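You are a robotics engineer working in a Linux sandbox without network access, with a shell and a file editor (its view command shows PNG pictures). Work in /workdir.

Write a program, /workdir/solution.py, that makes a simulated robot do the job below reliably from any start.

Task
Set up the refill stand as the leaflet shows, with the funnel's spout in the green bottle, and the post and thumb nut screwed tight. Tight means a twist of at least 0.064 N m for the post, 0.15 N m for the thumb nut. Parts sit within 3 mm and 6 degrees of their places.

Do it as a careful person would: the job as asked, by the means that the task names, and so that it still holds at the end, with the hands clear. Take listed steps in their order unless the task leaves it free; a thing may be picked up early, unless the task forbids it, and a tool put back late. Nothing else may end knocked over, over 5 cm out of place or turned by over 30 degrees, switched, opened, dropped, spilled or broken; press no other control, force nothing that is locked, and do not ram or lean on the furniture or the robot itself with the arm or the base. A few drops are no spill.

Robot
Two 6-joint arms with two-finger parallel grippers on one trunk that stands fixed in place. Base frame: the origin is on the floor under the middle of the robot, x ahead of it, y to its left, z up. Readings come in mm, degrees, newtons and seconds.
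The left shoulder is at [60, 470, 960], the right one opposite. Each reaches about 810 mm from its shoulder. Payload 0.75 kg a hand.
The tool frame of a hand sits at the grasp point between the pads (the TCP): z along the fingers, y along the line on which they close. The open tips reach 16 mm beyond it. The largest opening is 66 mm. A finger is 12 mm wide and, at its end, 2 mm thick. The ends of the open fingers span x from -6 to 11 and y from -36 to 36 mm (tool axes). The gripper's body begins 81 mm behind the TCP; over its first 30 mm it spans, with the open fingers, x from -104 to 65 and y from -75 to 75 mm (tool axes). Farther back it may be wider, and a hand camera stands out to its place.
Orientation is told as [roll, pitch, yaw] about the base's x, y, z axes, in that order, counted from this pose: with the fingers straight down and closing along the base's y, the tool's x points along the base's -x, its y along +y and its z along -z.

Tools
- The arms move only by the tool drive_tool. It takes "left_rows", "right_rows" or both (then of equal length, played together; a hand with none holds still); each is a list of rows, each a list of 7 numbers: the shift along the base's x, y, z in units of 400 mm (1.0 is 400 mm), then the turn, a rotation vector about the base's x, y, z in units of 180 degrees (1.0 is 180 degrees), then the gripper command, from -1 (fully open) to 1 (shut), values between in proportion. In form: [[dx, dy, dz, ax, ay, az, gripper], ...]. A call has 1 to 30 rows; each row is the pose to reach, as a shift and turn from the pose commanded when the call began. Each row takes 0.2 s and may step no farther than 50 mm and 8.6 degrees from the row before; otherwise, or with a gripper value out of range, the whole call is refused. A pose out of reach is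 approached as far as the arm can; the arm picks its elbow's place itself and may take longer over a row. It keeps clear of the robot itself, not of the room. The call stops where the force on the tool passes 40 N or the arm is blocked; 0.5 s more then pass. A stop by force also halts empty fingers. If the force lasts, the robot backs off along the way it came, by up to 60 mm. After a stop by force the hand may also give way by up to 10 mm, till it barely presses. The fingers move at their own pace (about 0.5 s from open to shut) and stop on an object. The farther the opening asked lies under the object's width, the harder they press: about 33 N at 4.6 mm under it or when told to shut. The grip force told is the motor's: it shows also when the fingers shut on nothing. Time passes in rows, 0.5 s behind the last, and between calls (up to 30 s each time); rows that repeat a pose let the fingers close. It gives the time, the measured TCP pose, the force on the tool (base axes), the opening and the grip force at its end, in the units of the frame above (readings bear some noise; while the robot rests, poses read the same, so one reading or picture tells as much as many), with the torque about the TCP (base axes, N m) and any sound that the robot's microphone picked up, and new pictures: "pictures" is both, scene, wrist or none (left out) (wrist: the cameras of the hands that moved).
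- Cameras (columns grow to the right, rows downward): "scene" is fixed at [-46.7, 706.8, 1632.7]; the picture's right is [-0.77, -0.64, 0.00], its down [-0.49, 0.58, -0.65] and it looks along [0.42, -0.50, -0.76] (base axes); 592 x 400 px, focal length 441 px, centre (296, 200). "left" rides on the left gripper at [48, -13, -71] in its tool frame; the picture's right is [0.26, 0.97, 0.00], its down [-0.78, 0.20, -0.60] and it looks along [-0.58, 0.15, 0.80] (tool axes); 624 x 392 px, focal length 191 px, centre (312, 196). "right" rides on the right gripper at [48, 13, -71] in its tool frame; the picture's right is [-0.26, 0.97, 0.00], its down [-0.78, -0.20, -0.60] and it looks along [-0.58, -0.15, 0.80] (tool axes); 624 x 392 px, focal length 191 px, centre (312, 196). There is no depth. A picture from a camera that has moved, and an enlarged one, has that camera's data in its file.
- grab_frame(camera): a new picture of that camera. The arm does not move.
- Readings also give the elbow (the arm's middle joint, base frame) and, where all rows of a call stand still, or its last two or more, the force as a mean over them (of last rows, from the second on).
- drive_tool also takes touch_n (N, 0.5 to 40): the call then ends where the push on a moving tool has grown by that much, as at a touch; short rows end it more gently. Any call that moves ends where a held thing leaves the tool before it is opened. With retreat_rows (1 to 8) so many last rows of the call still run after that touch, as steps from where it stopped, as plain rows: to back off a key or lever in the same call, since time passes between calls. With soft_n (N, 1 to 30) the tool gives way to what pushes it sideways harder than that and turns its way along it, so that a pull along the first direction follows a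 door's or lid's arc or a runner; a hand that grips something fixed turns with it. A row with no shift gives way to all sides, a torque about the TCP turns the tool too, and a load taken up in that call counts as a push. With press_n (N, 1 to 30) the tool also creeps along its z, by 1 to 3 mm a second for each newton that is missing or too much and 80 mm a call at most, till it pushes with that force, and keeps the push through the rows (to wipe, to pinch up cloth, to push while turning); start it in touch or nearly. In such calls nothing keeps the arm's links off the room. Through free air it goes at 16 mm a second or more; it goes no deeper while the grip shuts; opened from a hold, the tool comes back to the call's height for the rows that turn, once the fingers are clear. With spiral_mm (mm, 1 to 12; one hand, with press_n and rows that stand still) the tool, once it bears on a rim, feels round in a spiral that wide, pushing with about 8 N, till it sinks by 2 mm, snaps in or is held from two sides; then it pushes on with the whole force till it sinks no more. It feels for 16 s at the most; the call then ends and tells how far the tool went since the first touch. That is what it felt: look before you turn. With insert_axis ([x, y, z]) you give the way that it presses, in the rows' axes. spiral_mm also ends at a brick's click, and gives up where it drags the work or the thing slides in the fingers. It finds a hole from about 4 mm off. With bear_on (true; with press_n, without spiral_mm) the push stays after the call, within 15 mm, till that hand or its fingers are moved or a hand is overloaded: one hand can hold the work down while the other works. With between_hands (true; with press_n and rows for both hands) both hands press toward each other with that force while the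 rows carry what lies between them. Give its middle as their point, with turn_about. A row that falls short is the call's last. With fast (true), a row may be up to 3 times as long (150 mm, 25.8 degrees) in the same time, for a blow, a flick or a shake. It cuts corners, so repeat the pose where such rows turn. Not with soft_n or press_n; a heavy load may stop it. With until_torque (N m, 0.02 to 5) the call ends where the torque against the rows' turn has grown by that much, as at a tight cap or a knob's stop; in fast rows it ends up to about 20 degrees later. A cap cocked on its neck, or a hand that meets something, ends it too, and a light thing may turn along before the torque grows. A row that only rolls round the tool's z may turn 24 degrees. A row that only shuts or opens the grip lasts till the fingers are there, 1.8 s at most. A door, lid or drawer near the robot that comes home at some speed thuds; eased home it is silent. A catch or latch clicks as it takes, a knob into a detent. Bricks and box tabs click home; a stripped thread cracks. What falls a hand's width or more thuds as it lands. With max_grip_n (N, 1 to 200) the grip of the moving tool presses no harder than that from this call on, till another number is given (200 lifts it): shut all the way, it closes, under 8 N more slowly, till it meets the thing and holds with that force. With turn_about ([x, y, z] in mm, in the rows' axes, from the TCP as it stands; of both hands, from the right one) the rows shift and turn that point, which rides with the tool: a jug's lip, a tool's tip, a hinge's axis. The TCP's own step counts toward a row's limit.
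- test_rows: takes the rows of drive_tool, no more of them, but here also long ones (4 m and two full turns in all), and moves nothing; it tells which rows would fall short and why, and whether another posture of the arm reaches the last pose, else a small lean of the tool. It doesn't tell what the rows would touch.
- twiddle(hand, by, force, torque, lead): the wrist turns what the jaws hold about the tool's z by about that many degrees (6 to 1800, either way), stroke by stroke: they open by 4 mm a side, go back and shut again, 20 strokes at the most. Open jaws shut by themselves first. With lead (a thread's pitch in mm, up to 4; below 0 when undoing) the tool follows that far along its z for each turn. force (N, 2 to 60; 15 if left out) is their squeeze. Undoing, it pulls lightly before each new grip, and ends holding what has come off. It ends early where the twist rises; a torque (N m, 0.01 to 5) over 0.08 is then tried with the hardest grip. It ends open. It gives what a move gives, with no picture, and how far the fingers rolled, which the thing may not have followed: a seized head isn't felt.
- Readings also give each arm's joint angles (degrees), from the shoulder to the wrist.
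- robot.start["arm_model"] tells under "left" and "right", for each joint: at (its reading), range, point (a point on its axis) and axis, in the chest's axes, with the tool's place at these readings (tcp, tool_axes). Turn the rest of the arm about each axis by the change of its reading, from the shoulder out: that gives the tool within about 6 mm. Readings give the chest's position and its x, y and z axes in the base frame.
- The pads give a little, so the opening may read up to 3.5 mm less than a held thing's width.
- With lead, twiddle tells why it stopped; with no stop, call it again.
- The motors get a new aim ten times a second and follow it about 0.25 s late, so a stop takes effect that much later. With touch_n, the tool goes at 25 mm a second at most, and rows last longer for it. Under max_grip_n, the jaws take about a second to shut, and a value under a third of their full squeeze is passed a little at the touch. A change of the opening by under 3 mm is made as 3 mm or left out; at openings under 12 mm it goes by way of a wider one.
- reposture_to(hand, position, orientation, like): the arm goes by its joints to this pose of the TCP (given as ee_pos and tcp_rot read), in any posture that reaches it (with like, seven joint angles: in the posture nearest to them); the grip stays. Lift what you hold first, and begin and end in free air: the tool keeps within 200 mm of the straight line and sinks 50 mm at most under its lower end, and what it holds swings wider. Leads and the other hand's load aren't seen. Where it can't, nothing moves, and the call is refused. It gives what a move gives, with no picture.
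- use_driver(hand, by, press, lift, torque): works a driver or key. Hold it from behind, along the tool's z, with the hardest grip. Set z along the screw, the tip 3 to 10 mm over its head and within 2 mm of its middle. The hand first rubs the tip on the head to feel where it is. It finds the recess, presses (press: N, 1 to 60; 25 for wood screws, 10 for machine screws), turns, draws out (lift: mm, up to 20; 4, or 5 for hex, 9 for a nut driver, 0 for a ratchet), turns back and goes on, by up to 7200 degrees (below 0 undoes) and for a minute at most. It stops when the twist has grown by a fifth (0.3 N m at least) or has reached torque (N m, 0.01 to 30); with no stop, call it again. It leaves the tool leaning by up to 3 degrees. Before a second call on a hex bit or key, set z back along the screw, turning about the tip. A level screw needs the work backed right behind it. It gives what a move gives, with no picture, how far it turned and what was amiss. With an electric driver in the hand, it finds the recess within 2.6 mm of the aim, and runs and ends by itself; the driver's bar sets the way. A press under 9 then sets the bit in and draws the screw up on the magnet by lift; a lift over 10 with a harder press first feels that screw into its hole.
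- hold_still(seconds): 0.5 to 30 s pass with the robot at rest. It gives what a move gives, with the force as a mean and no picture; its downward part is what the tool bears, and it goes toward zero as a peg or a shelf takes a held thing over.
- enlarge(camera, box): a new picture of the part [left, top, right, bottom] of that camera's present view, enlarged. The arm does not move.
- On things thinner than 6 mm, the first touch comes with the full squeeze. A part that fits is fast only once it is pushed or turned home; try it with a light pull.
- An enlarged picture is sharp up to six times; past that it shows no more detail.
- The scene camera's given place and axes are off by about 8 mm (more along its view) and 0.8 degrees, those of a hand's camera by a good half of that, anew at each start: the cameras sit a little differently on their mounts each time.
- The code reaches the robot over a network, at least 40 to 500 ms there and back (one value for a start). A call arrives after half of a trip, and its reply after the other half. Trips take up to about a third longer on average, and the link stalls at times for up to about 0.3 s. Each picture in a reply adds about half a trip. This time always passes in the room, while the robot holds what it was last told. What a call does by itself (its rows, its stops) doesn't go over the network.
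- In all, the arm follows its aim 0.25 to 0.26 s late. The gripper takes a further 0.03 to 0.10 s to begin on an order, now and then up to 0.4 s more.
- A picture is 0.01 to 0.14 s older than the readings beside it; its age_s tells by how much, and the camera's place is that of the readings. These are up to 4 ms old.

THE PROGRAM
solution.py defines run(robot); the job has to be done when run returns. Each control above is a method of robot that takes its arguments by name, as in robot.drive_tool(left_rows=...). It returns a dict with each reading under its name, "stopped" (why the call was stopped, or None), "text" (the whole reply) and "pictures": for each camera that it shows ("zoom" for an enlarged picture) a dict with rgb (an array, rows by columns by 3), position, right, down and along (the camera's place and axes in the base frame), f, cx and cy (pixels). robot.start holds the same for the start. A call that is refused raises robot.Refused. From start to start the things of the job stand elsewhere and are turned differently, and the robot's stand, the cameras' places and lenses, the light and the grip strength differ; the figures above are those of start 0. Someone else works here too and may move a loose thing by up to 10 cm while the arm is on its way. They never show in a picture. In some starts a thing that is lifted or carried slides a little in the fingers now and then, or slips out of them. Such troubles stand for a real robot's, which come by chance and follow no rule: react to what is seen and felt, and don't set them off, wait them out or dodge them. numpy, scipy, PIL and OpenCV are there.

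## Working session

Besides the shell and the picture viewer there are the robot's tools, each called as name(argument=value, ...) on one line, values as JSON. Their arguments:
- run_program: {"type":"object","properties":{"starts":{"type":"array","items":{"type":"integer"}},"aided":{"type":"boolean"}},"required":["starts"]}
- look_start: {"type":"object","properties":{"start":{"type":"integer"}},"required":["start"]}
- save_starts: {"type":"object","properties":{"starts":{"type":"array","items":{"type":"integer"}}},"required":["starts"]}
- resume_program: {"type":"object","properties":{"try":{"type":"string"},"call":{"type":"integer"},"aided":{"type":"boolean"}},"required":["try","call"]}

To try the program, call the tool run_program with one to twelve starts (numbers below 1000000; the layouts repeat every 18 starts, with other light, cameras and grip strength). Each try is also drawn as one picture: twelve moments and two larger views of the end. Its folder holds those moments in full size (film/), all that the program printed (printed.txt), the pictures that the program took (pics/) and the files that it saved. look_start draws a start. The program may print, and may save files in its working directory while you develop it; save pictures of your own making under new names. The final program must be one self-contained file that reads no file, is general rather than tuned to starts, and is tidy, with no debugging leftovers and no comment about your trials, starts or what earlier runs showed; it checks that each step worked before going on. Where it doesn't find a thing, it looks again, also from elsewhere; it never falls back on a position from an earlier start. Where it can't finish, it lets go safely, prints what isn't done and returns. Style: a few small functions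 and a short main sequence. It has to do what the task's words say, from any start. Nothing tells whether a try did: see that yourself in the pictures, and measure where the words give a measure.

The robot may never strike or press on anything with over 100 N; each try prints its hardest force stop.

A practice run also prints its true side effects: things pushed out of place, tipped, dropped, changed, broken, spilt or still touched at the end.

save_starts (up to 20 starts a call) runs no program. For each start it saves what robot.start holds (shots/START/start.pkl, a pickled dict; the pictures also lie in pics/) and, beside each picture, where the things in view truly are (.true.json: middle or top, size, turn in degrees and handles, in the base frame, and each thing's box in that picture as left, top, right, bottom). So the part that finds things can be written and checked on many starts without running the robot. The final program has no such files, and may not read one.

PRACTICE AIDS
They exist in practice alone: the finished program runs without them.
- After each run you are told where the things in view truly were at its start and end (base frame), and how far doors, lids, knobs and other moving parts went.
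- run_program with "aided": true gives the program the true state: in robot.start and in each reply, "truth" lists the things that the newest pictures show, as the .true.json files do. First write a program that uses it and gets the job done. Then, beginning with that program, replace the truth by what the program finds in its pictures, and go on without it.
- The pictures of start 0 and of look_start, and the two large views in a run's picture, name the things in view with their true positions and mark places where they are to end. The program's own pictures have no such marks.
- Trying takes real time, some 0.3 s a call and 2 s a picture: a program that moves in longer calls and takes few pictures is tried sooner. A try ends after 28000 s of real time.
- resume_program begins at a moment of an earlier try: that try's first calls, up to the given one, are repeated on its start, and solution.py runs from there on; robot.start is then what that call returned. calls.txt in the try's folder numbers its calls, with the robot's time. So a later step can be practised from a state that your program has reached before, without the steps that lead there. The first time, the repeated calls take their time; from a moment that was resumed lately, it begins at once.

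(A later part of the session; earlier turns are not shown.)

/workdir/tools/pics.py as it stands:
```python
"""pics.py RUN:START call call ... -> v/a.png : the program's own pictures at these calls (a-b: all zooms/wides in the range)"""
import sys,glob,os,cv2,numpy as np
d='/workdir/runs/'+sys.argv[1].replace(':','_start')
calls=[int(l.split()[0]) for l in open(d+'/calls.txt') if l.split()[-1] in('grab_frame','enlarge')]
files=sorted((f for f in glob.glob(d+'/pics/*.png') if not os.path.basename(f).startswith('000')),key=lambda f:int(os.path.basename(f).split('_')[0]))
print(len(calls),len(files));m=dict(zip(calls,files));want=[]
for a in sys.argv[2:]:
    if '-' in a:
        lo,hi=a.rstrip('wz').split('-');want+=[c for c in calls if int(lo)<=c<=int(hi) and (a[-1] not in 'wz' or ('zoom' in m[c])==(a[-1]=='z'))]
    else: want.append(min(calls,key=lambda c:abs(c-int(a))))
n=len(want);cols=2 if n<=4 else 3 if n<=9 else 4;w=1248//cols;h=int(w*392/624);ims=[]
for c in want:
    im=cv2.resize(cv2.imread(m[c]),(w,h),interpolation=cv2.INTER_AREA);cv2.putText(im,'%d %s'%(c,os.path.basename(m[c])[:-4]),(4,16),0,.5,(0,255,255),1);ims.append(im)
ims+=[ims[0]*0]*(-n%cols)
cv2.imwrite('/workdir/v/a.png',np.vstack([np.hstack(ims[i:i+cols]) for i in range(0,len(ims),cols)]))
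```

```bash
cd /workdir; awk '$2>1130 && $2<2100' runs/054_start175/calls.txt | awk '{printf "%s:%s:%s ", $1,int($2),substr($4,1,4)} END{print ""}' | fold -w 4000; cat src/g_plan.py
```

```text
679:1130:driv 680:1132:driv 681:1133:hold 682:1134:grab 683:1134:enla 684:1136:driv 685:1138:driv 686:1140:driv 687:1141:hold 688:1142:grab 689:1142:enla 690:1152:driv 691:1157:driv 692:1159:hold 693:1159:grab 694:1160:enla 695:1163:driv 696:1164:driv 697:1165:driv 698:1167:hold 699:1167:grab 700:1168:enla 701:1170:driv 702:1172:driv 703:1173:hold 704:1175:driv 705:1176:hold 706:1177:grab 707:1177:enla 708:1184:driv 709:1185:hold 710:1185:grab 711:1186:enla 712:1189:driv 713:1190:hold 714:1190:grab 715:1191:enla 716:1193:driv 717:1195:driv 718:1196:driv 719:1198:driv 720:1199:driv 721:1201:driv 722:1202:driv 723:1204:driv 724:1206:driv 725:1207:driv 726:1209:driv 727:1210:hold 728:1210:grab 729:1211:enla 730:1213:driv 731:1216:driv 732:1218:driv 733:1219:hold 734:1220:grab 735:1220:enla 736:1231:driv 737:1233:hold 738:1233:grab 739:1234:enla 740:1236:driv 741:1238:hold 742:1238:grab 743:1239:enla 744:1241:driv 745:1242:driv 746:1244:driv 747:1246:hold 748:1248:driv 749:1249:hold 750:1249:grab 751:1250:enla 752:1253:driv 753:1255:repo 754:1256:hold 755:1257:hold 756:1258:driv 757:1260:hold 758:1262:driv 759:1264:driv 760:1265:driv 761:1271:driv 762:1272:hold 763:1272:grab 764:1275:driv 765:1277:hold 766:1277:grab 767:1280:driv 768:1282:hold 769:1282:grab 770:1297:driv 771:1299:driv 772:1300:hold 773:1301:grab 774:1301:enla 775:1304:driv 776:1305:hold 777:1306:grab 778:1306:enla 779:1308:driv 780:1310:driv 781:1311:driv 782:1313:driv 783:1314:driv 784:1315:hold 785:1317:driv 786:1319:hold 787:1319:grab 788:1320:enla 789:1323:driv 790:1324:repo 791:1325:hold 792:1327:hold 793:1328:driv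 794:1329:hold 795:1331:driv 796:1333:driv 797:1334:driv 798:1341:driv 799:1342:hold 800:1343:grab 801:1346:driv 802:1347:hold 803:1348:grab 804:1351:driv 805:1352:hold 806:1353:grab 807:1367:driv 808:1371:driv 809:1372:hold 810:1373:grab 811:1374:enla 812:1376:driv 813:1377:driv 814:1379:hold 815:1379:grab 816:1380:enla 817:1382:driv 818:1383:driv 819:1385:driv 820:1386:driv 821:1387:driv 822:1389:driv 823:1390:hold 824:1392:driv 825:1394:hold 826:1394:grab 827:1395:enla 828:1403:driv 829:1405:driv 830:1407:hold 831:1407:grab 832:1408:enla 833:1410:driv 834:1412:hold 835:1412:grab 836:1413:enla 837:1415:driv 838:1416:driv 839:1417:driv 840:1419:driv 841:1420:driv 842:1422:driv 843:1424:driv 844:1425:driv 845:1427:driv 846:1429:hold 847:1429:grab 848:1430:enla 849:1432:driv 850:1433:hold 851:1434:grab 852:1434:enla 853:1436:driv 854:1438:driv 855:1439:driv 856:1440:driv 857:1442:driv 858:1443:hold 859:1444:grab 860:1444:enla 861:1447:driv 862:1448:hold 863:1448:grab 864:1449:enla 865:1451:driv 866:1452:driv 867:1454:driv 868:1455:driv 869:1457:driv 870:1458:driv 871:1460:driv 872:1461:hold 873:1461:grab 874:1462:enla 875:1464:driv 876:1465:driv 877:1467:driv 878:1469:hold 879:1469:grab 880:1470:enla 881:1480:driv 882:1481:driv 883:1482:hold 884:1483:grab 885:1483:enla 886:1486:driv 887:1487:driv 888:1489:driv 889:1490:hold 890:1490:grab 891:1491:enla 892:1493:driv 893:1495:driv 894:1496:hold 895:1499:driv 896:1500:hold 897:1501:grab 898:1501:enla 899:1504:hold 900:1505:hold 901:1507:driv 902:1509:driv 903:1512:driv 904:1513:driv 905:1514:driv 906:1517:driv 907:1518:hold 908:1518:grab 909:1519:enla 910:1522:hold 911:1523:hold 912:1525:driv 913:1527:driv 914:1528:driv 915:1535:driv 916:1536:hold 917:1536:grab 918:1539:driv 919:1541:hold 920:1541:grab 921:1544:driv 922:1545:hold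 923:1546:grab 924:1551:driv 925:1553:driv 926:1555:hold 927:1555:grab 928:1556:enla 929:1558:driv 930:1560:hold 931:1560:grab 932:1561:enla 933:1563:driv 934:1564:driv 935:1570:driv 936:1571:hold 937:1571:grab 938:1572:enla 939:1575:driv 940:1576:driv 941:1578:driv 942:1579:driv 943:1580:hold 944:1581:grab 945:1581:enla 946:1584:driv 947:1586:driv 948:1588:hold 949:1589:driv 950:1591:driv 951:1593:hold 952:1593:grab 953:1594:enla 954:1596:driv 955:1597:driv 956:1599:driv 957:1600:hold 958:1601:grab 959:1601:enla 960:1604:driv 961:1605:driv 962:1606:driv 963:1608:driv 964:1609:d
riv 965:1610:hold 966:1614:driv 967:1615:driv 968:1619:driv 969:1621:hold 970:1621:grab 971:1622:enla 972:1624:hold 973:1624:grab 974:1625:enla 975:1627:driv 976:1628:driv 977:1630:driv 978:1631:hold 979:1635:driv 980:1636:driv 981:1640:driv 982:1641:hold 983:1642:grab 984:1642:enla 985:1644:hold 986:1645:grab 987:1645:enla 988:1647:driv 989:1649:driv 990:1650:driv 991:1651:driv 992:1653:hold 993:1656:driv 994:1658:driv 995:1662:driv 996:1663:hold 997:1663:grab 998:1664:enla 999:1666:hold 1000:1667:grab 1001:1667:enla 1002:1669:driv 1003:1671:driv 1004:1672:driv 1005:1673:hold 1006:1677:driv 1007:1678:driv 1008:1682:driv 1009:1683:hold 1010:1684:grab 1011:1685:enla 1012:1686:hold 1013:1687:grab 1014:1688:enla 1015:1690:driv 1016:1691:driv 1017:1692:hold 1018:1696:driv 1019:1698:driv 1020:1701:driv 1021:1703:hold 1022:1703:grab 1023:1704:enla 1024:1706:hold 1025:1706:grab 1026:1707:enla 1027:1709:driv 1028:1710:driv 1029:1712:driv 1030:1713:hold 1031:1717:driv 1032:1719:driv 1033:1722:driv 1034:1724:hold 1035:1724:grab 1036:1725:enla 1037:1727:hold 1038:1727:grab 1039:1728:enla 1040:1730:driv 1041:1731:driv 1042:1733:hold 1043:1734:hold 1044:1735:hold 1045:1737:driv 1046:1739:driv 1047:1740:driv 1048:1742:driv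 1049:1747:driv 1050:1748:driv 1051:1755:driv 1052:1756:hold 1053:1756:grab 1054:1759:driv 1055:1760:hold 1056:1761:grab 1057:1763:driv 1058:1765:hold 1059:1765:grab 1060:1785:driv 1061:1788:driv 1062:1789:hold 1063:1789:grab 1064:1790:enla 1065:1794:driv 1066:1795:driv 1067:1796:hold 1068:1797:grab 1069:1797:enla 1070:1800:driv 1071:1801:driv 1072:1803:driv 1073:1809:driv 1074:1810:hold 1075:1810:grab 1076:1811:enla 1077:1813:driv 1078:1815:driv 1079:1816:driv 1080:1818:hold 1081:1818:grab 1082:1819:enla 1083:1821:driv 1084:1822:driv 1085:1825:driv 1086:1826:hold 1087:1828:driv 1088:1830:driv 1089:1831:hold 1090:1831:grab 1091:1832:enla 1092:1834:driv 1093:1836:driv 1094:1837:driv 1095:1838:driv 1096:1840:driv 1097:1841:hold 1098:1843:hold 1099:1844:hold 1100:1846:driv 1101:1848:driv 1102:1850:driv 1103:1852:driv 1104:1858:driv 1105:1859:driv 1106:1863:driv 1107:1864:hold 1108:1864:grab 1109:1867:driv 1110:1868:hold 1111:1869:grab 1112:1871:driv 1113:1873:hold 1114:1873:grab 1115:1905:hold 1116:1906:hold 1117:1908:driv 1118:1912:driv 1119:1914:hold 1120:1914:grab 1121:1917:driv 1122:1918:hold 1123:1918:grab 1124:1921:driv 1125:1923:hold 1126:1923:grab 1127:1955:hold 1128:1956:hold 1129:1958:driv 1130:1963:driv 1131:1964:hold 1132:1964:grab 1133:1967:driv 1134:1968:hold 1135:1969:grab 1136:1972:driv 1137:1973:hold 1138:1974:grab 1139:1991:driv 1140:1993:hold 1141:1993:grab 1142:1995:driv 1143:1997:hold 1144:1997:grab 1145:2000:driv 1146:2001:hold 1147:2001:grab 1148:2005:driv 1149:2006:hold 1150:2007:grab 1151:2010:driv 1152:2011:hold 1153:2012:grab 1154:2042:driv 1155:2043:driv 1156:2046:driv 1157:2048:hold 1158:2048:grab 1159:2050:driv 1160:2051:hold 1161:2052:grab 1162:2055:driv 1163:2056:hold 1164:2056:grab 1165:2060:driv 1166:2062:hold 1167:2062:grab 1168:2065:driv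 1169:2067:hold 1170:2067:grab 1171:2096:hold 1172:2098:hold 
# ---------------------------------------------------------------- planning grasps and ways

# For each part: the heights at which it may be held, each with its width there.
GRIPS = {'post': [(108, 12), (85, 12), (131, 12), (50, 12)], 'sleeve': [(106, 22), (85, 22), (40, 22)],
         'cup': [(18, 58), (6, 58)], 'bottle': [(68, 38), (52, 38), (22, 38)],
         'ring arm': [(21, 28), (25, 28), (9, 28)], 'thumb nut': [(10.5, 28), (4, 28)],
         'funnel': [(78, 58), (41, 29.6)], 'strainer': [(19, 58), (4, 52)], 'lid': [(22.5, 18), (2, 46.6)]}
TWIST_GRIPS = {'post': (131, 12), 'thumb nut': (10.5, 28)}
LEANS = 0, 10, -10, 20, -20, 30, -30, 45, -45, 60, -60, 75, -75, 90, -90
AZIMUTHS = range(0, 360, 15)
HULLS = [ConvexHull(h).equations for h in FINGER + PALM]
BEYOND = np.vstack([grid((-156, 180), (156, 300), 12) + z * UP for z in (20, 50, 80)])
PLATFORM = grid((108, 188), (-700, 700), 20) + 842 * UP
SWEEP = surface([lathe((25, 150), (42, 184), (62, 196), (66, 230), (82, 244), (117, 259), (117, 312), (55, 315),
                       (55, 400))], 12)


def hand_hulls(gap):
    return [(hull + [0, gap / 2, 0]) * [1, side, 1] for hull in FINGER for side in (-1, 1)] + PALM


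def hand_skin(T, gap):
    """Points all over a hand."""
    return apply(T, np.vstack([np.linspace(a, b, int(norm(b - a) / 14) + 2)
                               for hull in hand_hulls(gap) for a, b in itertools.combinations(hull, 2)]))


def hand_room(T, gap, points):
    """How clear a hand is of these points; its body is given a wider berth than its fingers."""
    p, room = apply(inv(T), points), 99
    p = p[(p[:, 2] < 45) & (np.abs(p[:, 1]) < 105) & (p[:, 0] < 95) & (p[:, 0] > -180)]
    p[:, 1] = np.abs(p[:, 1])
    for k, planes in enumerate(HULLS):
        offset, berth = (gap / 2, 0) if k < len(FINGER) else (0, 4)
        outside = planes[:, :3] @ p.T + (planes[:, 3] - planes[:, 1] * offset)[:, None]
        room = min(room, outside.max(0).min(initial=99) - berth)
    return room


class Scene:
    """What a hand has to keep clear of, as points; the things named are left out."""

    def __init__(self, belief, *without, extra=()):
        self.world = {n: T for n, T in belief.world().items() if n not in without}
        skins = [apply(T, SKIN[n]) for n, T in self.world.items()]
        points = np.vstack([apply(self.world['post board'], BEYOND), PLATFORM, *skins, *extra])
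        self.points = points[points[:, 2] > TABLE + BOARD + 2]
        self.tree = cKDTree(self.points)
        self.boards = [(inv(self.world[b]), SHAPES[b][0][1][1, :2]) for b in BOARDS]

    def above_floor(self, points):
        over = sum((np.abs(apply(T, points)[:, :2]) < half + 4).all(1) for T, half in self.boards)
        return (points[:, 2] - TABLE - BOARD * over).min()

    def hand(self, T, gap):
        hulls = [apply(T, hull) for hull in hand_hulls(gap)]
        clear = min(self.above_floor(np.vstack(hulls[:4])) + 2, self.above_floor(np.vstack(hulls[4:])) - 6)
        return clear if clear < 0 else min(clear, hand_room(T, gap, self.points))

    def thing(self, name, T):
        points = apply(T, SKIN[name][::2])
        return min(self.tree.query(points, distance_upper_bound=40)[0].min() - 2, self.above_floor(points))


def opening(width):
    return min(66, width + 22)


def hold(height, width, azimuth, tilt):
    """The tool's pose in the frame of a part that it holds at this height; a thin part is held by the very tips."""
    R = aim(azimuth, tilt)
    return pose(height * UP - R @ [2.5, 0, max(8, 19 - width / 2)], R)


def backed(T, distance):
    return shift(T, -distance * T[:3, 2])


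def strain(belief, side, poses):
    """How awkward these poses are for an arm; infinite if one is out of its reach."""
    room = min(leeway(belief.motors_for(side, T)) for T in poses)
    return np.inf if room < 0 else max(0, 14 - room) ** 2 / 30


def stance(belief, sides, scene, tool, lift, gap, grace=0):
    """For each arm, what it costs to come to this pose with the fingers open and to rise from it by lift."""
    if tool[2, 2] > 0.2:
        return np.full(len(sides), np.inf)
    poses = [tool, backed(tool, 50), shift(tool, lift * UP), backed(tool, 20)]
    reach, clear = np.array([strain(belief, side, poses[:3]) for side in sides]), 99
    for T in poses if reach.min() < np.inf else []:
        clear = min(clear, scene.hand(T, gap) + grace)
        if clear < 1.5:
            return reach + np.inf
    return reach + 30 / clear


def rise(belief, name, T):
    """How far a part is lifted from a pose to get it clear."""
    scene = Scene(belief, name)
    return 15 + next((h for h in range(15, 200, 10) if scene.thing(name, shift(T, h * UP)) > 6), 15)


Plan = collections.namedtuple('Plan', 'cost side grasp width giver meeting', defaults=[None] * 5)


def grasp_costs(belief, name, T, grips, leans, lift=None):
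    """For each lean and grip: its own cost, its width, its grasps all round, and what each costs each arm at T."""
    scene, lift = Scene(belief, name, extra=[apply(T, SKIN[name])]), lift or rise(belief, name, T)
    for tilt, (k, (height, width)) in itertools.product(leans, enumerate(grips)):
        grasps = [hold(height, width, azimuth, tilt) for azimuth in AZIMUTHS]
        costs = np.array([stance(belief, SIDES, scene, T @ G, lift, opening(width)) for G in grasps])
        yield abs(tilt) / 12 + 2 * k + 2 * (tilt < 0) + 12 * (tilt > 60), width, grasps, costs


def seat_costs(belief, name, seat):
    """The same in a seat, into which a round part goes at any turn."""
    for own, width, grasps, costs in grasp_costs(belief, name, seat.pose(belief), GRIPS[name][:-1], LEANS, seat.drop + 15):
        yield own, width, grasps, costs if name == 'ring arm' else np.tile(costs.min(0), (len(costs), 1))


def plan_move(belief, name, start, seat):
    """The easiest way for one hand to take a part from start and lower it into a seat; or None."""
    best, picks = Plan(np.inf), grasp_costs(belief, name, start, GRIPS[name][:-1], LEANS)
    for (own, width, grasps, place), pick in zip(seat_costs(belief, name, seat), picks):
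        cost = own + pick[3] + place
        a, s = np.unravel_index(cost.argmin(), cost.shape)
        best = min(best, Plan(cost.min(), SIDES[s], grasps[a], width), key=lambda plan: plan.cost)
        if own > best.cost + 14:
            break
    return best if best.side else None


def plan_meeting(belief, name, giver, taker):
    """What it costs the hands to meet in the air on a part with these grasps, and the giver's pose there."""
    scene, best, across = Scene(belief, name), (np.inf, None), -np.sign(SHOULDER[giver.side][1])
    for place, azimuth, tilt, roll in itertools.product([(310, 0, 1020), (350, 0, 1130)], (60, 90, 120), (30, 60, 90),
                                                        range(0, 360, 30)):
        give = pose(place, aim(across * azimuth, tilt) @ rz(roll))
        take = give @ inv(giver.grasp) @ taker.grasp
        if (give[1, 2] - take[1, 2]) * across > 1:
            cost = sum(strain(belief, p.side, [T, backed(T, 55)]) for p, T in ((giver, give), (taker, take)))
            if cost < best[0] and min(scene.hand(T, 66) for T in (give, take)) > 15:
                best = cost, give
    return best


def plan_relay(belief, name, start, seat):
    """A way for one hand to take a part from start and pass it to the other, which lowers it into a seat; or None."""
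    def plans(options, k):
        return [Plan(own * k + costs[a, s], SIDES[s], grasps[a], width)
                for own, width, grasps, costs in options for a, s in zip(*np.nonzero(costs < np.inf))]

    givers = plans(grasp_costs(belief, name, start, GRIPS[name], range(-165, 181, 15)), 0)
    takers, pairs = plans(seat_costs(belief, name, seat), 1), []
    for giver in sorted(givers, key=lambda p: p.cost - 8 * p.grasp[2, 2])[:40:2]:
        skin = np.vstack([hand_skin(giver.grasp, gap) for gap in (giver.width, opening(giver.width))])
        for taker in takers:
            facing = giver.grasp[:3, 2] @ taker.grasp[:3, 2]
            if taker.side != giver.side and facing < 0.1:
                pairs.append((giver.cost + taker.cost + 8 * facing, giver, taker, skin))
    found = []
    for cost, giver, taker, skin in sorted(pairs, key=lambda pair: pair[0]):
        if len(found) < 12 and all(hand_room(backed(taker.grasp, back), gap, skin) > 7
                                   for back, gap in ((0, taker.width), (0, opening(taker.width)), (25, 66))):
            extra, meeting = plan_meeting(belief, name, giver, taker)
            found.append(taker._replace(cost=cost + extra, giver=giver, meeting=meeting))
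    return min((plan for plan in found if plan.cost < np.inf), key=lambda plan: plan.cost, default=None)


def plan_place(arm, seat):
    """The easiest pose of the tool, in the seat's frame, that has the held part in the seat; or None."""
    belief, name = arm.belief, arm.held
    goal, grasp = seat.pose(belief), inv(belief[name]) @ arm.tool
    scene = Scene(belief, name, extra=[apply(goal, SKIN[name])])
    options = [pose(R=rz(a)) @ grasp for a in ([0] if name == 'ring arm' else range(0, 360, 5))]
    costs = [stance(belief, [arm.side], scene, goal @ G, seat.drop + 15, opening(arm.gap), 3)[0] for G in options]
    note('place', min(costs))
    return options[int(np.argmin(costs))] if min(costs) < np.inf else None


def plan_steady(belief, side):
    """The easiest pose, in the ring arm's frame, for holding the ring while the other hand turns the thumb nut."""
    scene = Scene(belief, extra=[apply(belief['post'], SWEEP)])
    options = [shift(hold(5, 46, a, tilt), [RECESS - STUD, 0, 0]) for a in AZIMUTHS for tilt in (-45, -55, -65, 75, 90)]
    costs = [stance(belief, [side], scene, belief['ring arm'] @ G, 0, 66)[0] + 3 * abs(G[0, 1]) for G in options]
    note('steady', min(costs))
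    if min(costs) == np.inf:
        raise Trouble('the ring cannot be held')
    return options[int(np.argmin(costs))]


def plan_twist(belief, side, name):
    """The pose, in a threaded part's frame, in which the last joint is on its axis and in the middle of its range."""
    options = [pose((TWIST_GRIPS[name][0] + 8.5) * UP, aim(a)) for a in AZIMUTHS]
    return min(options, key=lambda G: abs(belief.motors_for(side, belief[name] @ G)[5]))


def plan_views(belief, side, place):
    """Poses from which a hand's camera sees a place from up to three sides."""
    scene, poses = Scene(belief), []
    for azimuth in bearing(place - SHOULDER[side]) + np.array([-40, 0, 40]):
        for distance, tilt in itertools.product((260, 330, 400), (-15, -35, 5)):
            R = aim(azimuth, tilt)
            T = pose(place - R @ (distance * ry(-47)[:, 2] + belief.mount[side][:3, 3]), R)
            if strain(belief, side, [T]) < 3 and scene.hand(T, 66) > 25 and T[2, 3] > TABLE + 150:
                poses.append(T)
                break
    return poses


def joint_steps(a, b):
    n = int(np.abs((b - a) / [4, 4, 4, 7, 7, 8]).max()) + 1
    return [a + (b - a) * (i + 1) / n for i in range(n)]


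def plan_way(arm, T, extra=()):
    """Motor angles that take the hand, and what it holds, well clear of everything to T."""
    belief, side = arm.belief, arm.side
    other = hand_skin(belief[OTHER[side]], 50)
    scene, goal = Scene(belief, arm.held, extra=[other, *extra]), belief.motors_for(side, T)
    errors, carried = belief.x[belief.slot[side]], arm.held and inv(arm.tool) @ belief[arm.held]

    def clear(q):
        tool = true_tool(side, q, errors)[0]
        return min(scene.hand(tool, arm.gap), scene.thing(arm.held, tool @ carried) if arm.held else 99)

    def raised(T, height, inward):
        toward = (SHOULDER[side] - T[:3, 3]) * [1, 1, 0]
        return belief.motors_for(side, shift(T, height * UP + inward * toward / norm(toward)))

    wanted, best = min(22, clear(arm.q) - 1, clear(goal) - 1), (-np.inf, None)
    halfway = true_tool(side, (arm.q + goal) / 2, errors)[0]
    top = max(arm.tool[2, 3], T[2, 3])
    routes = [[]]
    for height, inward in itertools.product((0, 35, 70, 110, 160, 220), (0, 50, 120)):
        ends = [raised(P, top + height - P[2, 3], inward) for P in (arm.tool, halfway, T)]
        routes += [ends[:1], ends[1:2], ends[2:], ends[::2], ends]
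    for via in routes:
        if all(leeway(q) > -3 for q in via):
            stops = [arm.q, *via, goal]
            path, least = [q for a, b in zip(stops, stops[1:]) for q in joint_steps(a, b)], np.inf
            for q in path:
                least = min(least, clear(q))
                if least <= best[0]:
                    break
            best = max(best, (least, path), key=lambda b: b[0])
            if least >= wanted:
                break
    if best[0] < min(wanted, 4):
        raise Trouble('no clear way for the %s hand' % side)
    return best[1]
```

```bash
cd /workdir; export OMP_NUM_THREADS=1; python3 tools/pics.py 054:175 690-830z; cp v/a.png v/b1.png; python3 tools/pics.py 054:175 830-946z; cp v/a.png v/b2.png; python3 tools/pics.py 054:175 946-1095z; cp v/a.png v/b3.png; python3 tools/pics.py 054:175 1050-1140w; cp v/a.png v/b4.png
```

```text
447 447
447 447
447 447
447 447
```

View /workdir/v/b1.png

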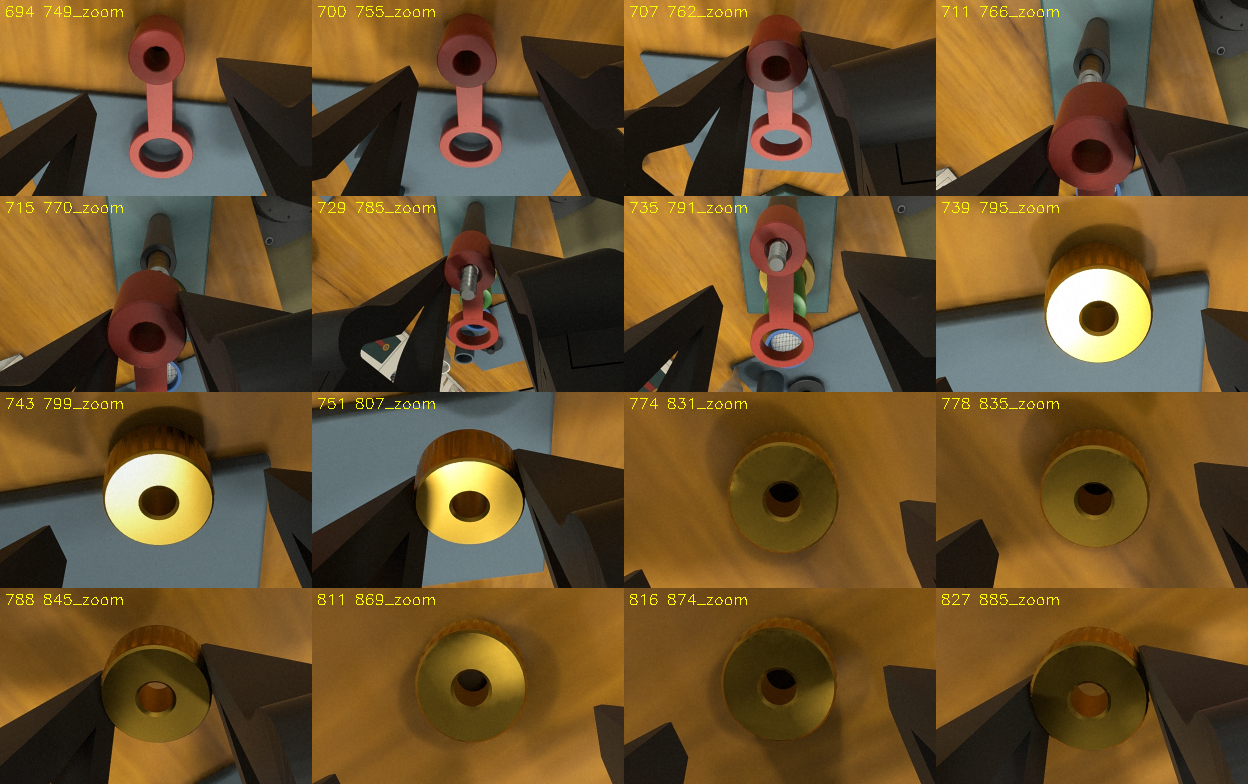

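View /workdir/v/b2.png

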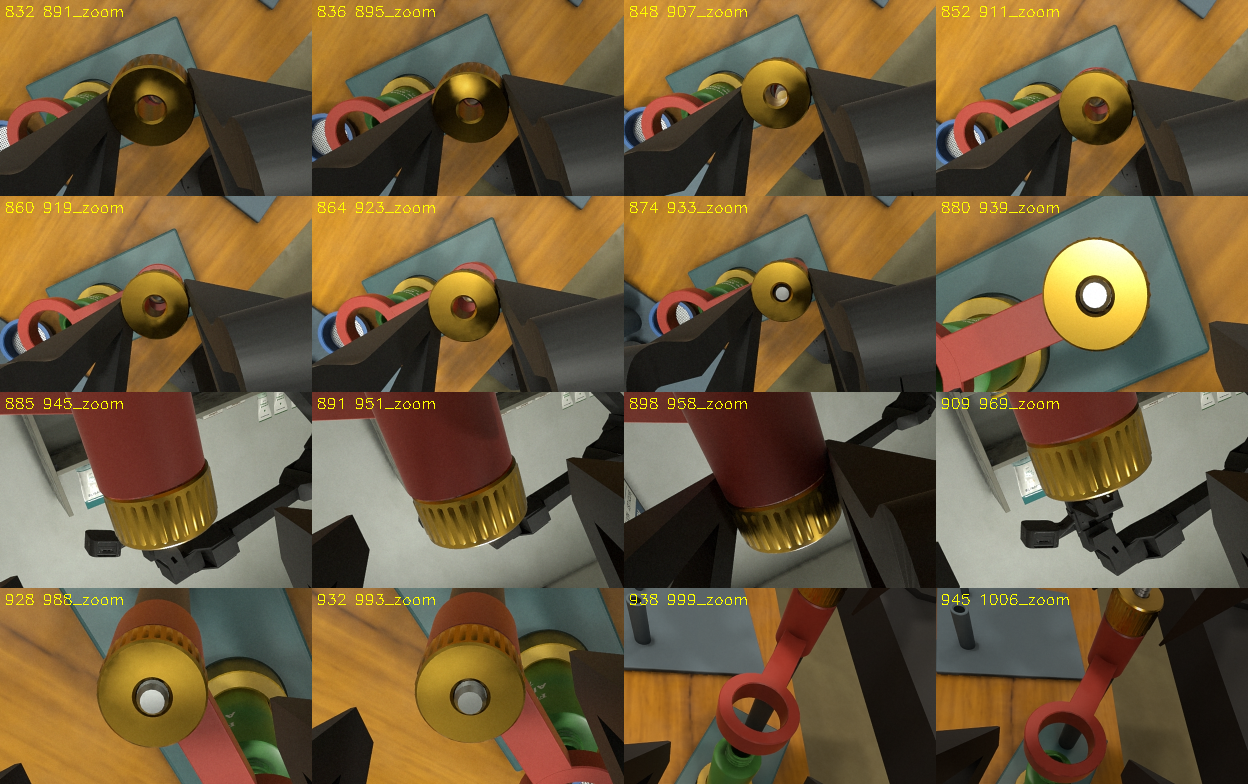

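View /workdir/v/b3.png

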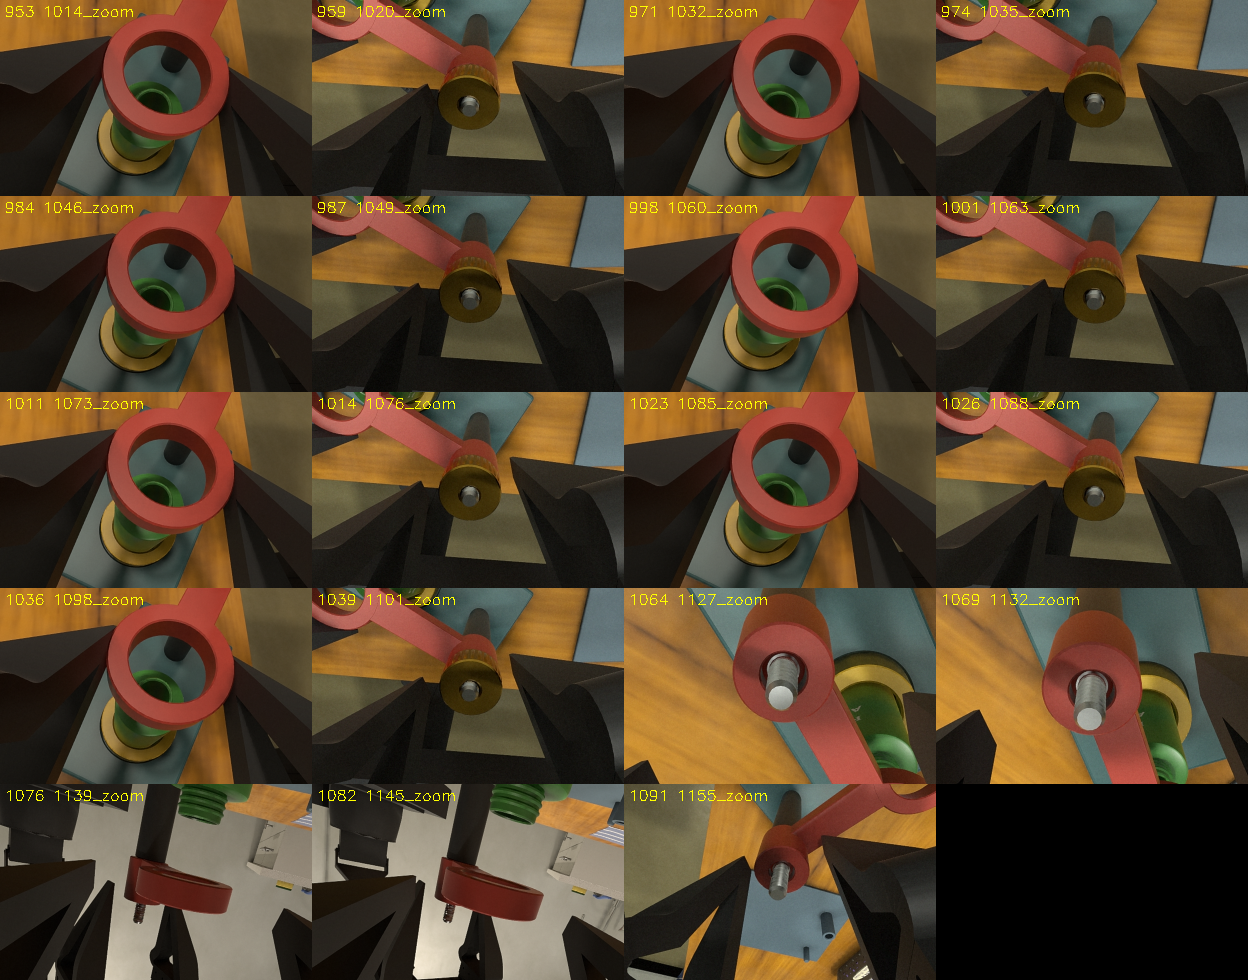

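View /workdir/v/b4.png

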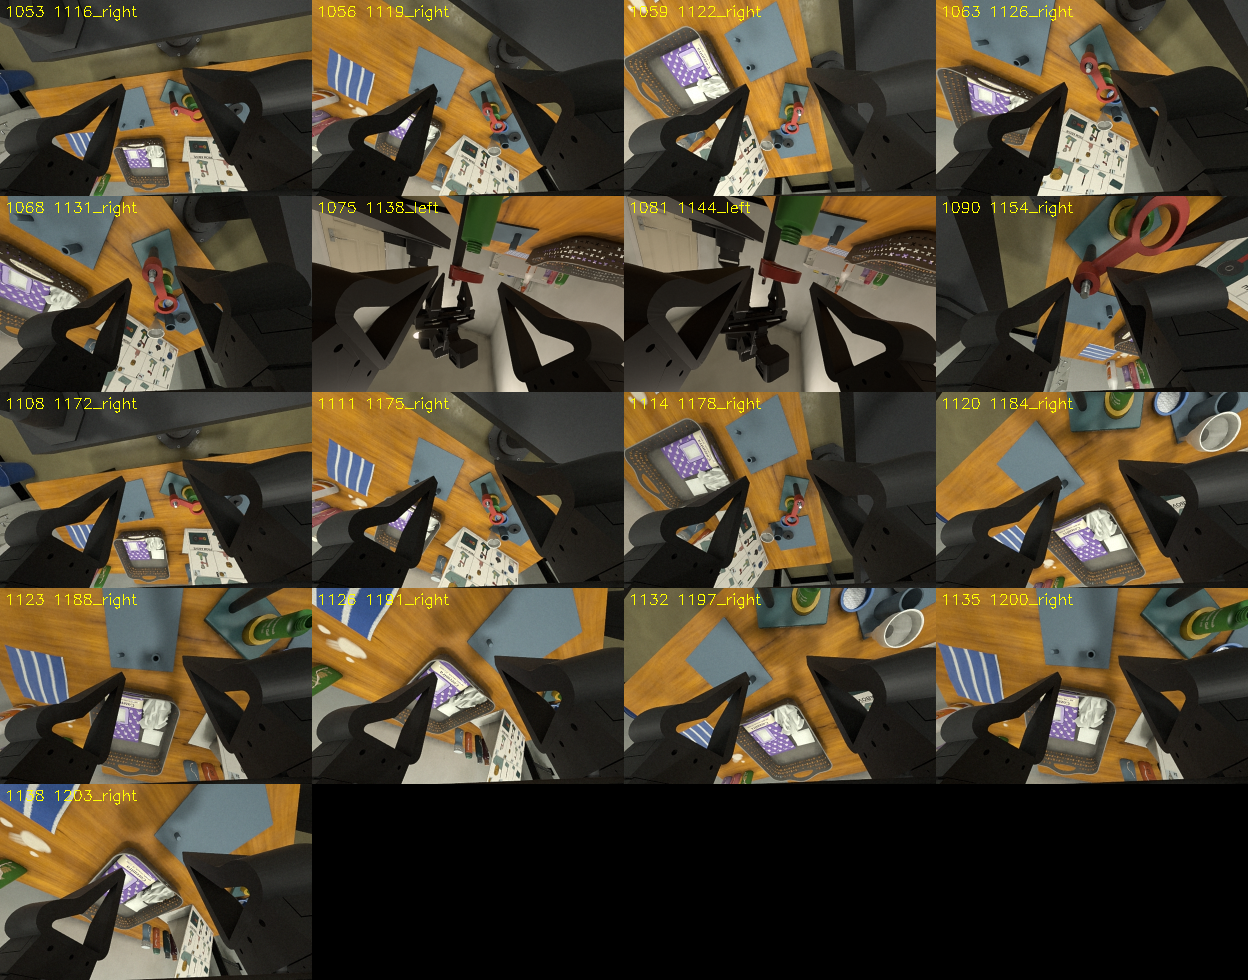

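```bash
cd /workdir; export OMP_NUM_THREADS=1; python3 tools/pics.py 054:175 884 890 897 908; cp v/a.png v/b1.png; python3 tools/pics.py 054:175 1035 1038 1039 1053; cp v/a.png v/b2.png; ls runs/054_start175/film; cat src/f_find.py
```

```text
447 447
447 447
00_0s.png
01_99s.png
02_161s.png
03_331s.png
04_631s.png
05_967s.png
06_1197s.png
07_1642s.png
08_2276s.png
09_2947s.png
10_3292s.png
11_3765s.png
# ---------------------------------------------------------------- finding the things

# Mean and spread of log(red / green), log(blue / green) and log(brightness).
TINTS = {'wood': (.37, -.85, 4.5, .055, .2, .3), 'board': (-.11, 0, 4.6, .03, .03, .25),
         'teal': (-.23, -.07, 4.5, .06, .04, .3), 'black': (.02, -.09, 3.5, .08, .08, .3),
         'grey': (0, -.08, 4.25, .04, .04, .22), 'white': (.03, -.14, 4.95, .04, .05, .3),
         'glare': (0, -.03, 5.5, .05, .15, .12), 'red': (.74, -.19, 4.4, .2, .1, .45),
         'yellow': (.19, -.9, 4.8, .055, .35, .5), 'green': (-.45, -.67, 4.1, .15, .17, .4),
         'brass': (.29, -1.1, 3.85, .09, .25, .27), 'blue': (-.4, .35, 4.2, .12, .12, .5)}
LOOKS = {'post board': ['board'], 'funnel board': ['board'], 'leaflet': ['white', 'glare'], 'foot': ['teal'],
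         'post': ['grey', 'white', 'glare', 'black'], 'sleeve': ['black'], 'cup': ['yellow'], 'bottle': ['green'],
         'ring arm': ['red'], 'thumb nut': ['yellow', 'glare', 'brass'], 'funnel': ['white', 'glare', 'grey'],
         'strainer': ['blue'], 'lid': ['grey']}
# The ways in which things rest, as they are laid out and, besides, after a fall.
RESTS = {'leaflet': [ry(29)], 'bottle': [ry(0), ry(90)], 'funnel': [ry(0), ry(71)], 'thumb nut': [ry(0), ry(22)]}
FALLEN = {'post': [ry(90)], 'sleeve': [ry(90)], 'cup': [ry(90), ry(180)], 'thumb nut': [ry(90)], 'funnel': [ry(180)],
          'strainer': [ry(90), ry(180)], 'lid': [ry(138.5), ry(180)],
          'ring arm': [ry(pitch) @ turn([roll, 0, 0]) for pitch, roll in ((-6.6, 90), (-6.6, -90), (12.9, 180))]}
YAWS = {'leaflet': range(-30, 31, 3), 'foot': range(0, 360, 6), 'ring arm': range(0, 360, 8),
        **{board: range(-120, -59, 4) for board in BOARDS}}
REGIONS = {'post board': ((240, 560), (-450, -150)), 'funnel board': ((240, 560), (0, 350)),
           'leaflet': ((500, 800), (-150, 400))}
WORKTOP = (190, 680), (-600, 460)


def floor_at(belief, places):
    """The height of the table, a board or the foot under each place."""
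    height = np.full(np.shape(places)[:-1], TABLE)
    for slab in filter(belief.__contains__, (*BOARDS, 'foot')):
        corner = SHAPES[slab][0][1][1]
        height[(np.abs(apply(inv(belief[slab]), places)) < corner)[..., :2].all(-1)] = TABLE + corner[2]
    return height


def grid(x, y, step):
    return np.mgrid[x[0]:x[1] + 0.1:step, y[0]:y[1] + 0.1:step, 0:1].reshape(3, -1).T


def read(pic, camera, image, points, unseen=0):
    """An image's values where the picture shows these points."""
    uv = pic.pixels(apply(inv(camera), points)).reshape(-1, 2)
    values, shown = np.full((len(uv),) + image.shape[2:], unseen, np.float32), np.nonzero(pic.shows(uv))[0]
    for k in range(0, len(shown), 30000):
        values[shown[k:k + 30000]] = sample(image, uv[None, shown[k:k + 30000]])[0]
    return values.reshape(points.shape[:-1] + image.shape[2:])


def tint_shares(pic, camera):
    """How likely each pixel is to have each tint. The table and the boards tell the camera's colour cast."""
    r, g, b = np.log(cv2.GaussianBlur(pic.rgb.astype(np.float32), (0, 0), 0.9) + 8).transpose(2, 0, 1)
    x, tints = np.dstack([r - g, b - g, (r + g + b) / 3]), np.array(list(TINTS.values()), np.float32)
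    top = read(pic, camera, x, grid((250, 500), (-450, 350), 6) + TABLE * UP)
    for width in (2, 1.5, 1):
        miss = top[:, None] - tints[:2, :3]
        w = np.exp(-0.5 * ((miss / tints[:2, 3:] / width) ** 2).sum(2))[..., None] / tints[:2, 3:] ** 2
        cast = (w * miss).sum((0, 1)) / (w.sum((0, 1)) + 10 / tints[1, 3:] ** 2)
        x, top = x - cast, top - cast
    like = np.array([np.exp(-0.5 * (((x - t[:3]) / t[3:]) ** 2).sum(2)) for t in tints])
    return dict(zip(TINTS, like / (like.sum(0) + 0.02)))


class Clues:
    """What a wide picture tells of one thing: where its colour is, and where edges are."""

    def __init__(self, belief, pic, name):
        self.belief, self.pic, self.name, self.camera = belief, pic, name, belief.camera(pic)[0]
        pic.shares = pic.shares or tint_shares(pic, self.camera)
        size = np.ptp(SKIN[name], axis=0).max()
        self.step, blur = 3 + size / 35, 1 + size / 140
        self.blinds = {n: T for n, T in belief.world().items() if n != 'leaflet' and name in GRIPS}
        self.colour = sum(pic.shares[t] for t in LOOKS[name])
        if name == 'post':
            self.blob = 1.5 * np.maximum(0, cv2.blur(self.colour, (7, 7)) - cv2.blur(self.colour, (35, 35)))
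        else:
            self.blob = self.colour * (1 - 0.7 * cv2.blur(self.colour, (int(size * 2),) * 2))
        soft = cv2.GaussianBlur(pic.soft, (0, 0), blur)
        gv, gu = np.gradient(3 * soft - 2 * soft.mean(2, keepdims=True), axis=(0, 1))
        doubled = np.dstack([(gu * gu - gv * gv).mean(2), 2 * (gu * gv).mean(2)])
        strength = norm(doubled, axis=2, keepdims=True) + 1e-6
        self.edges = doubled / strength * np.minimum(np.sqrt(strength) * blur / 7, 1)

    def at(self, image, points, unseen=0):
        return read(self.pic, self.camera, image, points, unseen)

    def places(self, rest):
        """Where, over the table and before the leaflet, the thing's middle may be."""
        places, eye, shares = grid(*REGIONS.get(self.name, WORKTOP), self.step), self.camera[:3, 3], self.pic.shares
        height = SKIN[self.name] @ rest[2]
        places[:, 2] = TABLE
        if self.name not in REGIONS:
            places[:, 2] = floor_at(self.belief, places)
            top = cv2.blur(shares['wood'] + shares['board'] + shares['teal'], (61, 61))
            places = places[self.at(top, places, 1) > 0.2] + UP * (height.mean() - height.min())
            places = places[self.at(cv2.dilate(self.blob, np.ones((11, 11))), places) > 0.25]
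            if 'leaflet' in self.belief:
                return places[first_hit('leaflet', self.belief['leaflet'], eye, places - eye) > 1.03]
            return places
        return places + UP * (height.mean() - height.min())

    def guesses(self, rests):
        """Poses in which the thing would cover most of its colour."""
        middle, out = SKIN[self.name].mean(0), []
        body, sign = SKIN[self.name][np.linspace(0, len(SKIN[self.name]) - 1, 50).astype(int)], np.ones(50)
        if self.name == 'leaflet':
            body = np.array(list(itertools.product([0], np.linspace(-228, 228, 16), (-18, 14, 50))))
            sign = np.where((np.abs(body[:, 1]) < 210) & (body[:, 2] > 0), 1., -1.)
        for rest in rests:
            places, found = self.places(rest), []
            yaws = YAWS.get(self.name, range(0, 360, 12) if abs(rest[2, 2]) < 0.99 else [0])
            for R in (rz(yaw) @ rest for yaw in yaws if len(places)):
                cover = self.at(self.blob, places[:, None] + (body - middle) @ R.T, 0.15) @ sign
                for _ in range(2 if len(yaws) > 1 else 10):
                    k = cover.argmax()
                    found.append((cover[k], pose(places[k] - R @ middle, R)))
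                    cover[norm(places - places[k], axis=1) < 25] = 0
            out += [T for cover, T in sorted(found, key=lambda f: -f[0])[:40] if cover > 0.5 * max(f[0] for f in found)]
        return out

    def beside(self, e, way):
        """Points just outside (way 1) or inside (way -1) of these edges."""
        return e[:, :3] + way * e[:, 6:9] / norm(e[:, 6:9], axis=1, keepdims=True) * self.step / 1.5

    def support(self, T, shifts):
        """The sum of how well edges and colour bear out the thing's edges, for each shift of T; and their weight."""
        e, normal = visible_edges(self.pic, self.camera, self.name, {**self.blinds, self.name: T})
        weight, outline = 0.4 + 0.6 * e[:, 9], e[e[:, 9] > 0]
        doubled = np.c_[normal[:, 0] ** 2 - normal[:, 1] ** 2, 2 * normal.prod(1)] * weight[:, None]
        inside, outside = (self.at(self.colour, apply(T, self.beside(outline, way)) + shifts) for way in (-1, 1))
        along = (self.at(self.edges, apply(T, e[:, :3]) + shifts) * doubled).sum((1, 2))
        if not len(outline):
            return 0 * along, weight.sum()
        return 0.6 * along + 0.4 * (inside * (1 - 0.6 * outside)).mean(1) * weight.sum(), weight.sum()

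    def inner_colour(self, T):
        """How much of the thing's colour there is at each point just inside its outline."""
        e = visible_edges(self.pic, self.camera, self.name, {**self.blinds, self.name: T})[0]
        return self.at(self.colour, apply(T, self.beside(e[e[:, 9] > 0], -1)))


def clues(belief, pics, name):
    return [Clues(belief, pic, name) for pic in pics]


def rank(views, guesses, reach=3, parts=2):
    """The guessed poses, each shifted by a few steps to where it fits best, with their scores; the likeliest first."""
    span = -reach * views[0].step, reach * views[0].step
    shifts, tried, ranked = grid(span, span, views[0].step / parts)[:, None], [], []
    for T in guesses:
        if all(np.abs(between(T, G) / [8, 8, 4, 1, 1, 1]).max() > 1 for G in tried):
            tried.append(T)
            votes = [view.support(T, shifts) for view in views]
            score = sum(v[0] for v in votes) / (sum(v[1] for v in votes) + 10)
            ranked.append((score.max(), shift(T, shifts[score.argmax(), 0])))
    return sorted(ranked, key=lambda r: -r[0])


def refine_post(belief, views, T):
    """The best pose near that of the lying post: turned a little or end for end, level or propped on what is under it."""
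    skin, centre = SKIN['post'], SKIN['post'].mean(0)
    others = cKDTree(np.vstack([apply(P, SKIN[n]) for n, P in belief.world().items() if n not in BOARDS]))
    for yaws in (-4, 0, 4), (-1.5, 0, 1.5, 180), (0, 180):
        options = []
        for yaw in yaws:
            poses = [pose(apply(T, centre), rz(yaw) @ T[:3, :3] @ ry(pitch)) @ pose(-centre) for pitch in range(-8, 9)]
            lifts = [(floor_at(belief, points) - points[:, 2]).max() for points in (apply(P, skin) for P in poses)]
            options += poses[8], shift(poses[np.argmin(lifts)], min(lifts) * UP)
        score, T = max(((score - 0.1 * (others.query(apply(P, skin * UP))[0].min() < 4), P)
                        for score, P in rank(views, options, 4, 4)), key=lambda r: r[0])
    return score, T


def tie(belief, pics, name):
    """Brings the errors of the arm that took the pictures roughly into line with a thing that the other arm found."""
    (T, J), (C, Jc) = belief.locate(name), belief.camera(pics[0])
    score, seen = rank(clues(belief, pics, name), [T], 7)[0]
    D = (J - carry(Jc, T[:3, 3] - C[:3, 3]))[:2]
    note('tie', score, (seen - T)[:2, 3])
    belief.x += belief.P @ D.T @ np.linalg.solve(D @ belief.P @ D.T, (seen - T)[:2, 3]) * (score > 0.33)
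    observe(belief, pics, [name], 5)


def grown(name, T, by):
    """A thing's skin at pose T, moved outward from its middle."""
    outward = SKIN[name] - SKIN[name].mean(0)
    return apply(T, SKIN[name] + by * outward / norm(outward, axis=1, keepdims=True))


def rest_spread(belief, name, T):
    """How far a thing may be off a guess: little in height and lean where it stands on a level floor."""
    if name in BOARDS or abs(T[2, 2]) > 0.99 and not np.ptp(floor_at(belief, grown(name, T, 6))):
        return [30, 30, 0.3, 0.3, 0.3, 8]
    return [30, 30, 3, 8, 8, 8]


def overlaps(belief, name):
    """Whether a part would take up the room of another thing, or lie within one."""
    world, around = {n: T for n, T in belief.world().items() if n != name}, [rz(a)[:, 0] for a in range(0, 360, 60)]
    others = np.vstack([apply(T, SKIN[n]) for n, T in world.items()])
    gaps = cKDTree(others[others[:, 2] > TABLE + BOARD + 3]).query(apply(belief[name], SKIN[name]))[0]
    return (gaps < 4.5).mean() > 0.3 or any(
        first_hit(n, T, middle(belief, name), np.array(around)).max() < 60 for n, T in world.items())


def plausible(belief, views, name):
    """1 for a thing that has its colour; less where it lacks it, and for a part that would be sunk into the floor."""
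    colour, core = np.concatenate([view.inner_colour(belief[name]) for view in views]), grown(name, belief[name], -3)
    sunk = (np.minimum(floor_at(belief, core), TABLE + BOARD) - core[:, 2]).max() * (name in GRIPS)
    return min(1, 0.6 + 2 * colour.sum() / max(1, len(colour))) * np.interp(sunk, [1.5, 4.5], [1, 0.78])


def find(belief, pics, name, hints=(), fallen=False):
    """Searches the pictures for a thing, round the hinted poses first, and puts it into the belief if it is found."""
    belief.anchor.pop(name, None)
    start, best, views = belief.state(), (0.5 + 0.05 * fallen, None), clues(belief, pics, name)
    for T in hints:
        belief.put(name, T, np.full(6, 0.5))
        share, state = search(belief, pics, name, [2, 2, 3.5, 7, 7, 3] if fallen else [1.5, 1.5, 2, 1.5, 1.5, 3])
        belief.restore(state)
        note('hint', name, share, plausible(belief, views, name))
        best = max(best, (share * plausible(belief, views, name), state), key=lambda b: b[0])
        belief.restore(start)
    rests, to_beat = RESTS.get(name, [ry(0)]) + FALLEN.get(name, []) * fallen, best[0] + 0.07 * bool(best[1])
    settled = best[0] > SURE + (0.06 if fallen else -0.08)
    ranked = [] if settled else rank(views, [T for view in views for T in view.guesses(rests)])
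    if name == 'post':
        ranked = sorted((refine_post(belief, views, T) if abs(T[2, 2]) < 0.1 else (score, T) for score, T in ranked[:8]),
                        key=lambda r: -r[0])
    for score, T in ranked[:4 + 4 * fallen]:
        if score > max(0.33, 0.85 * ranked[0][0]):
            belief.put(name, T, rest_spread(belief, name, T))
            share = likeness(belief, fit(belief, pics, belief.family(name), 3 + np.ptp(SKIN[name], axis=0).max() / 50), name)
            share *= min(1, 0.5 + score) * plausible(belief, views, name)
            if share > max(best[0], to_beat) and not (name in GRIPS and overlaps(belief, name)):
                best = share, belief.state()
            belief.restore(start)
    belief.restore(best[1] or start)
    if best[1] and fallen:
        proves_flipped(belief, pics, name)
    note('find', name, np.array([r[0] for r in ranked[:4]]), round(best[0], 2))
    return best[0] * bool(best[1])
```

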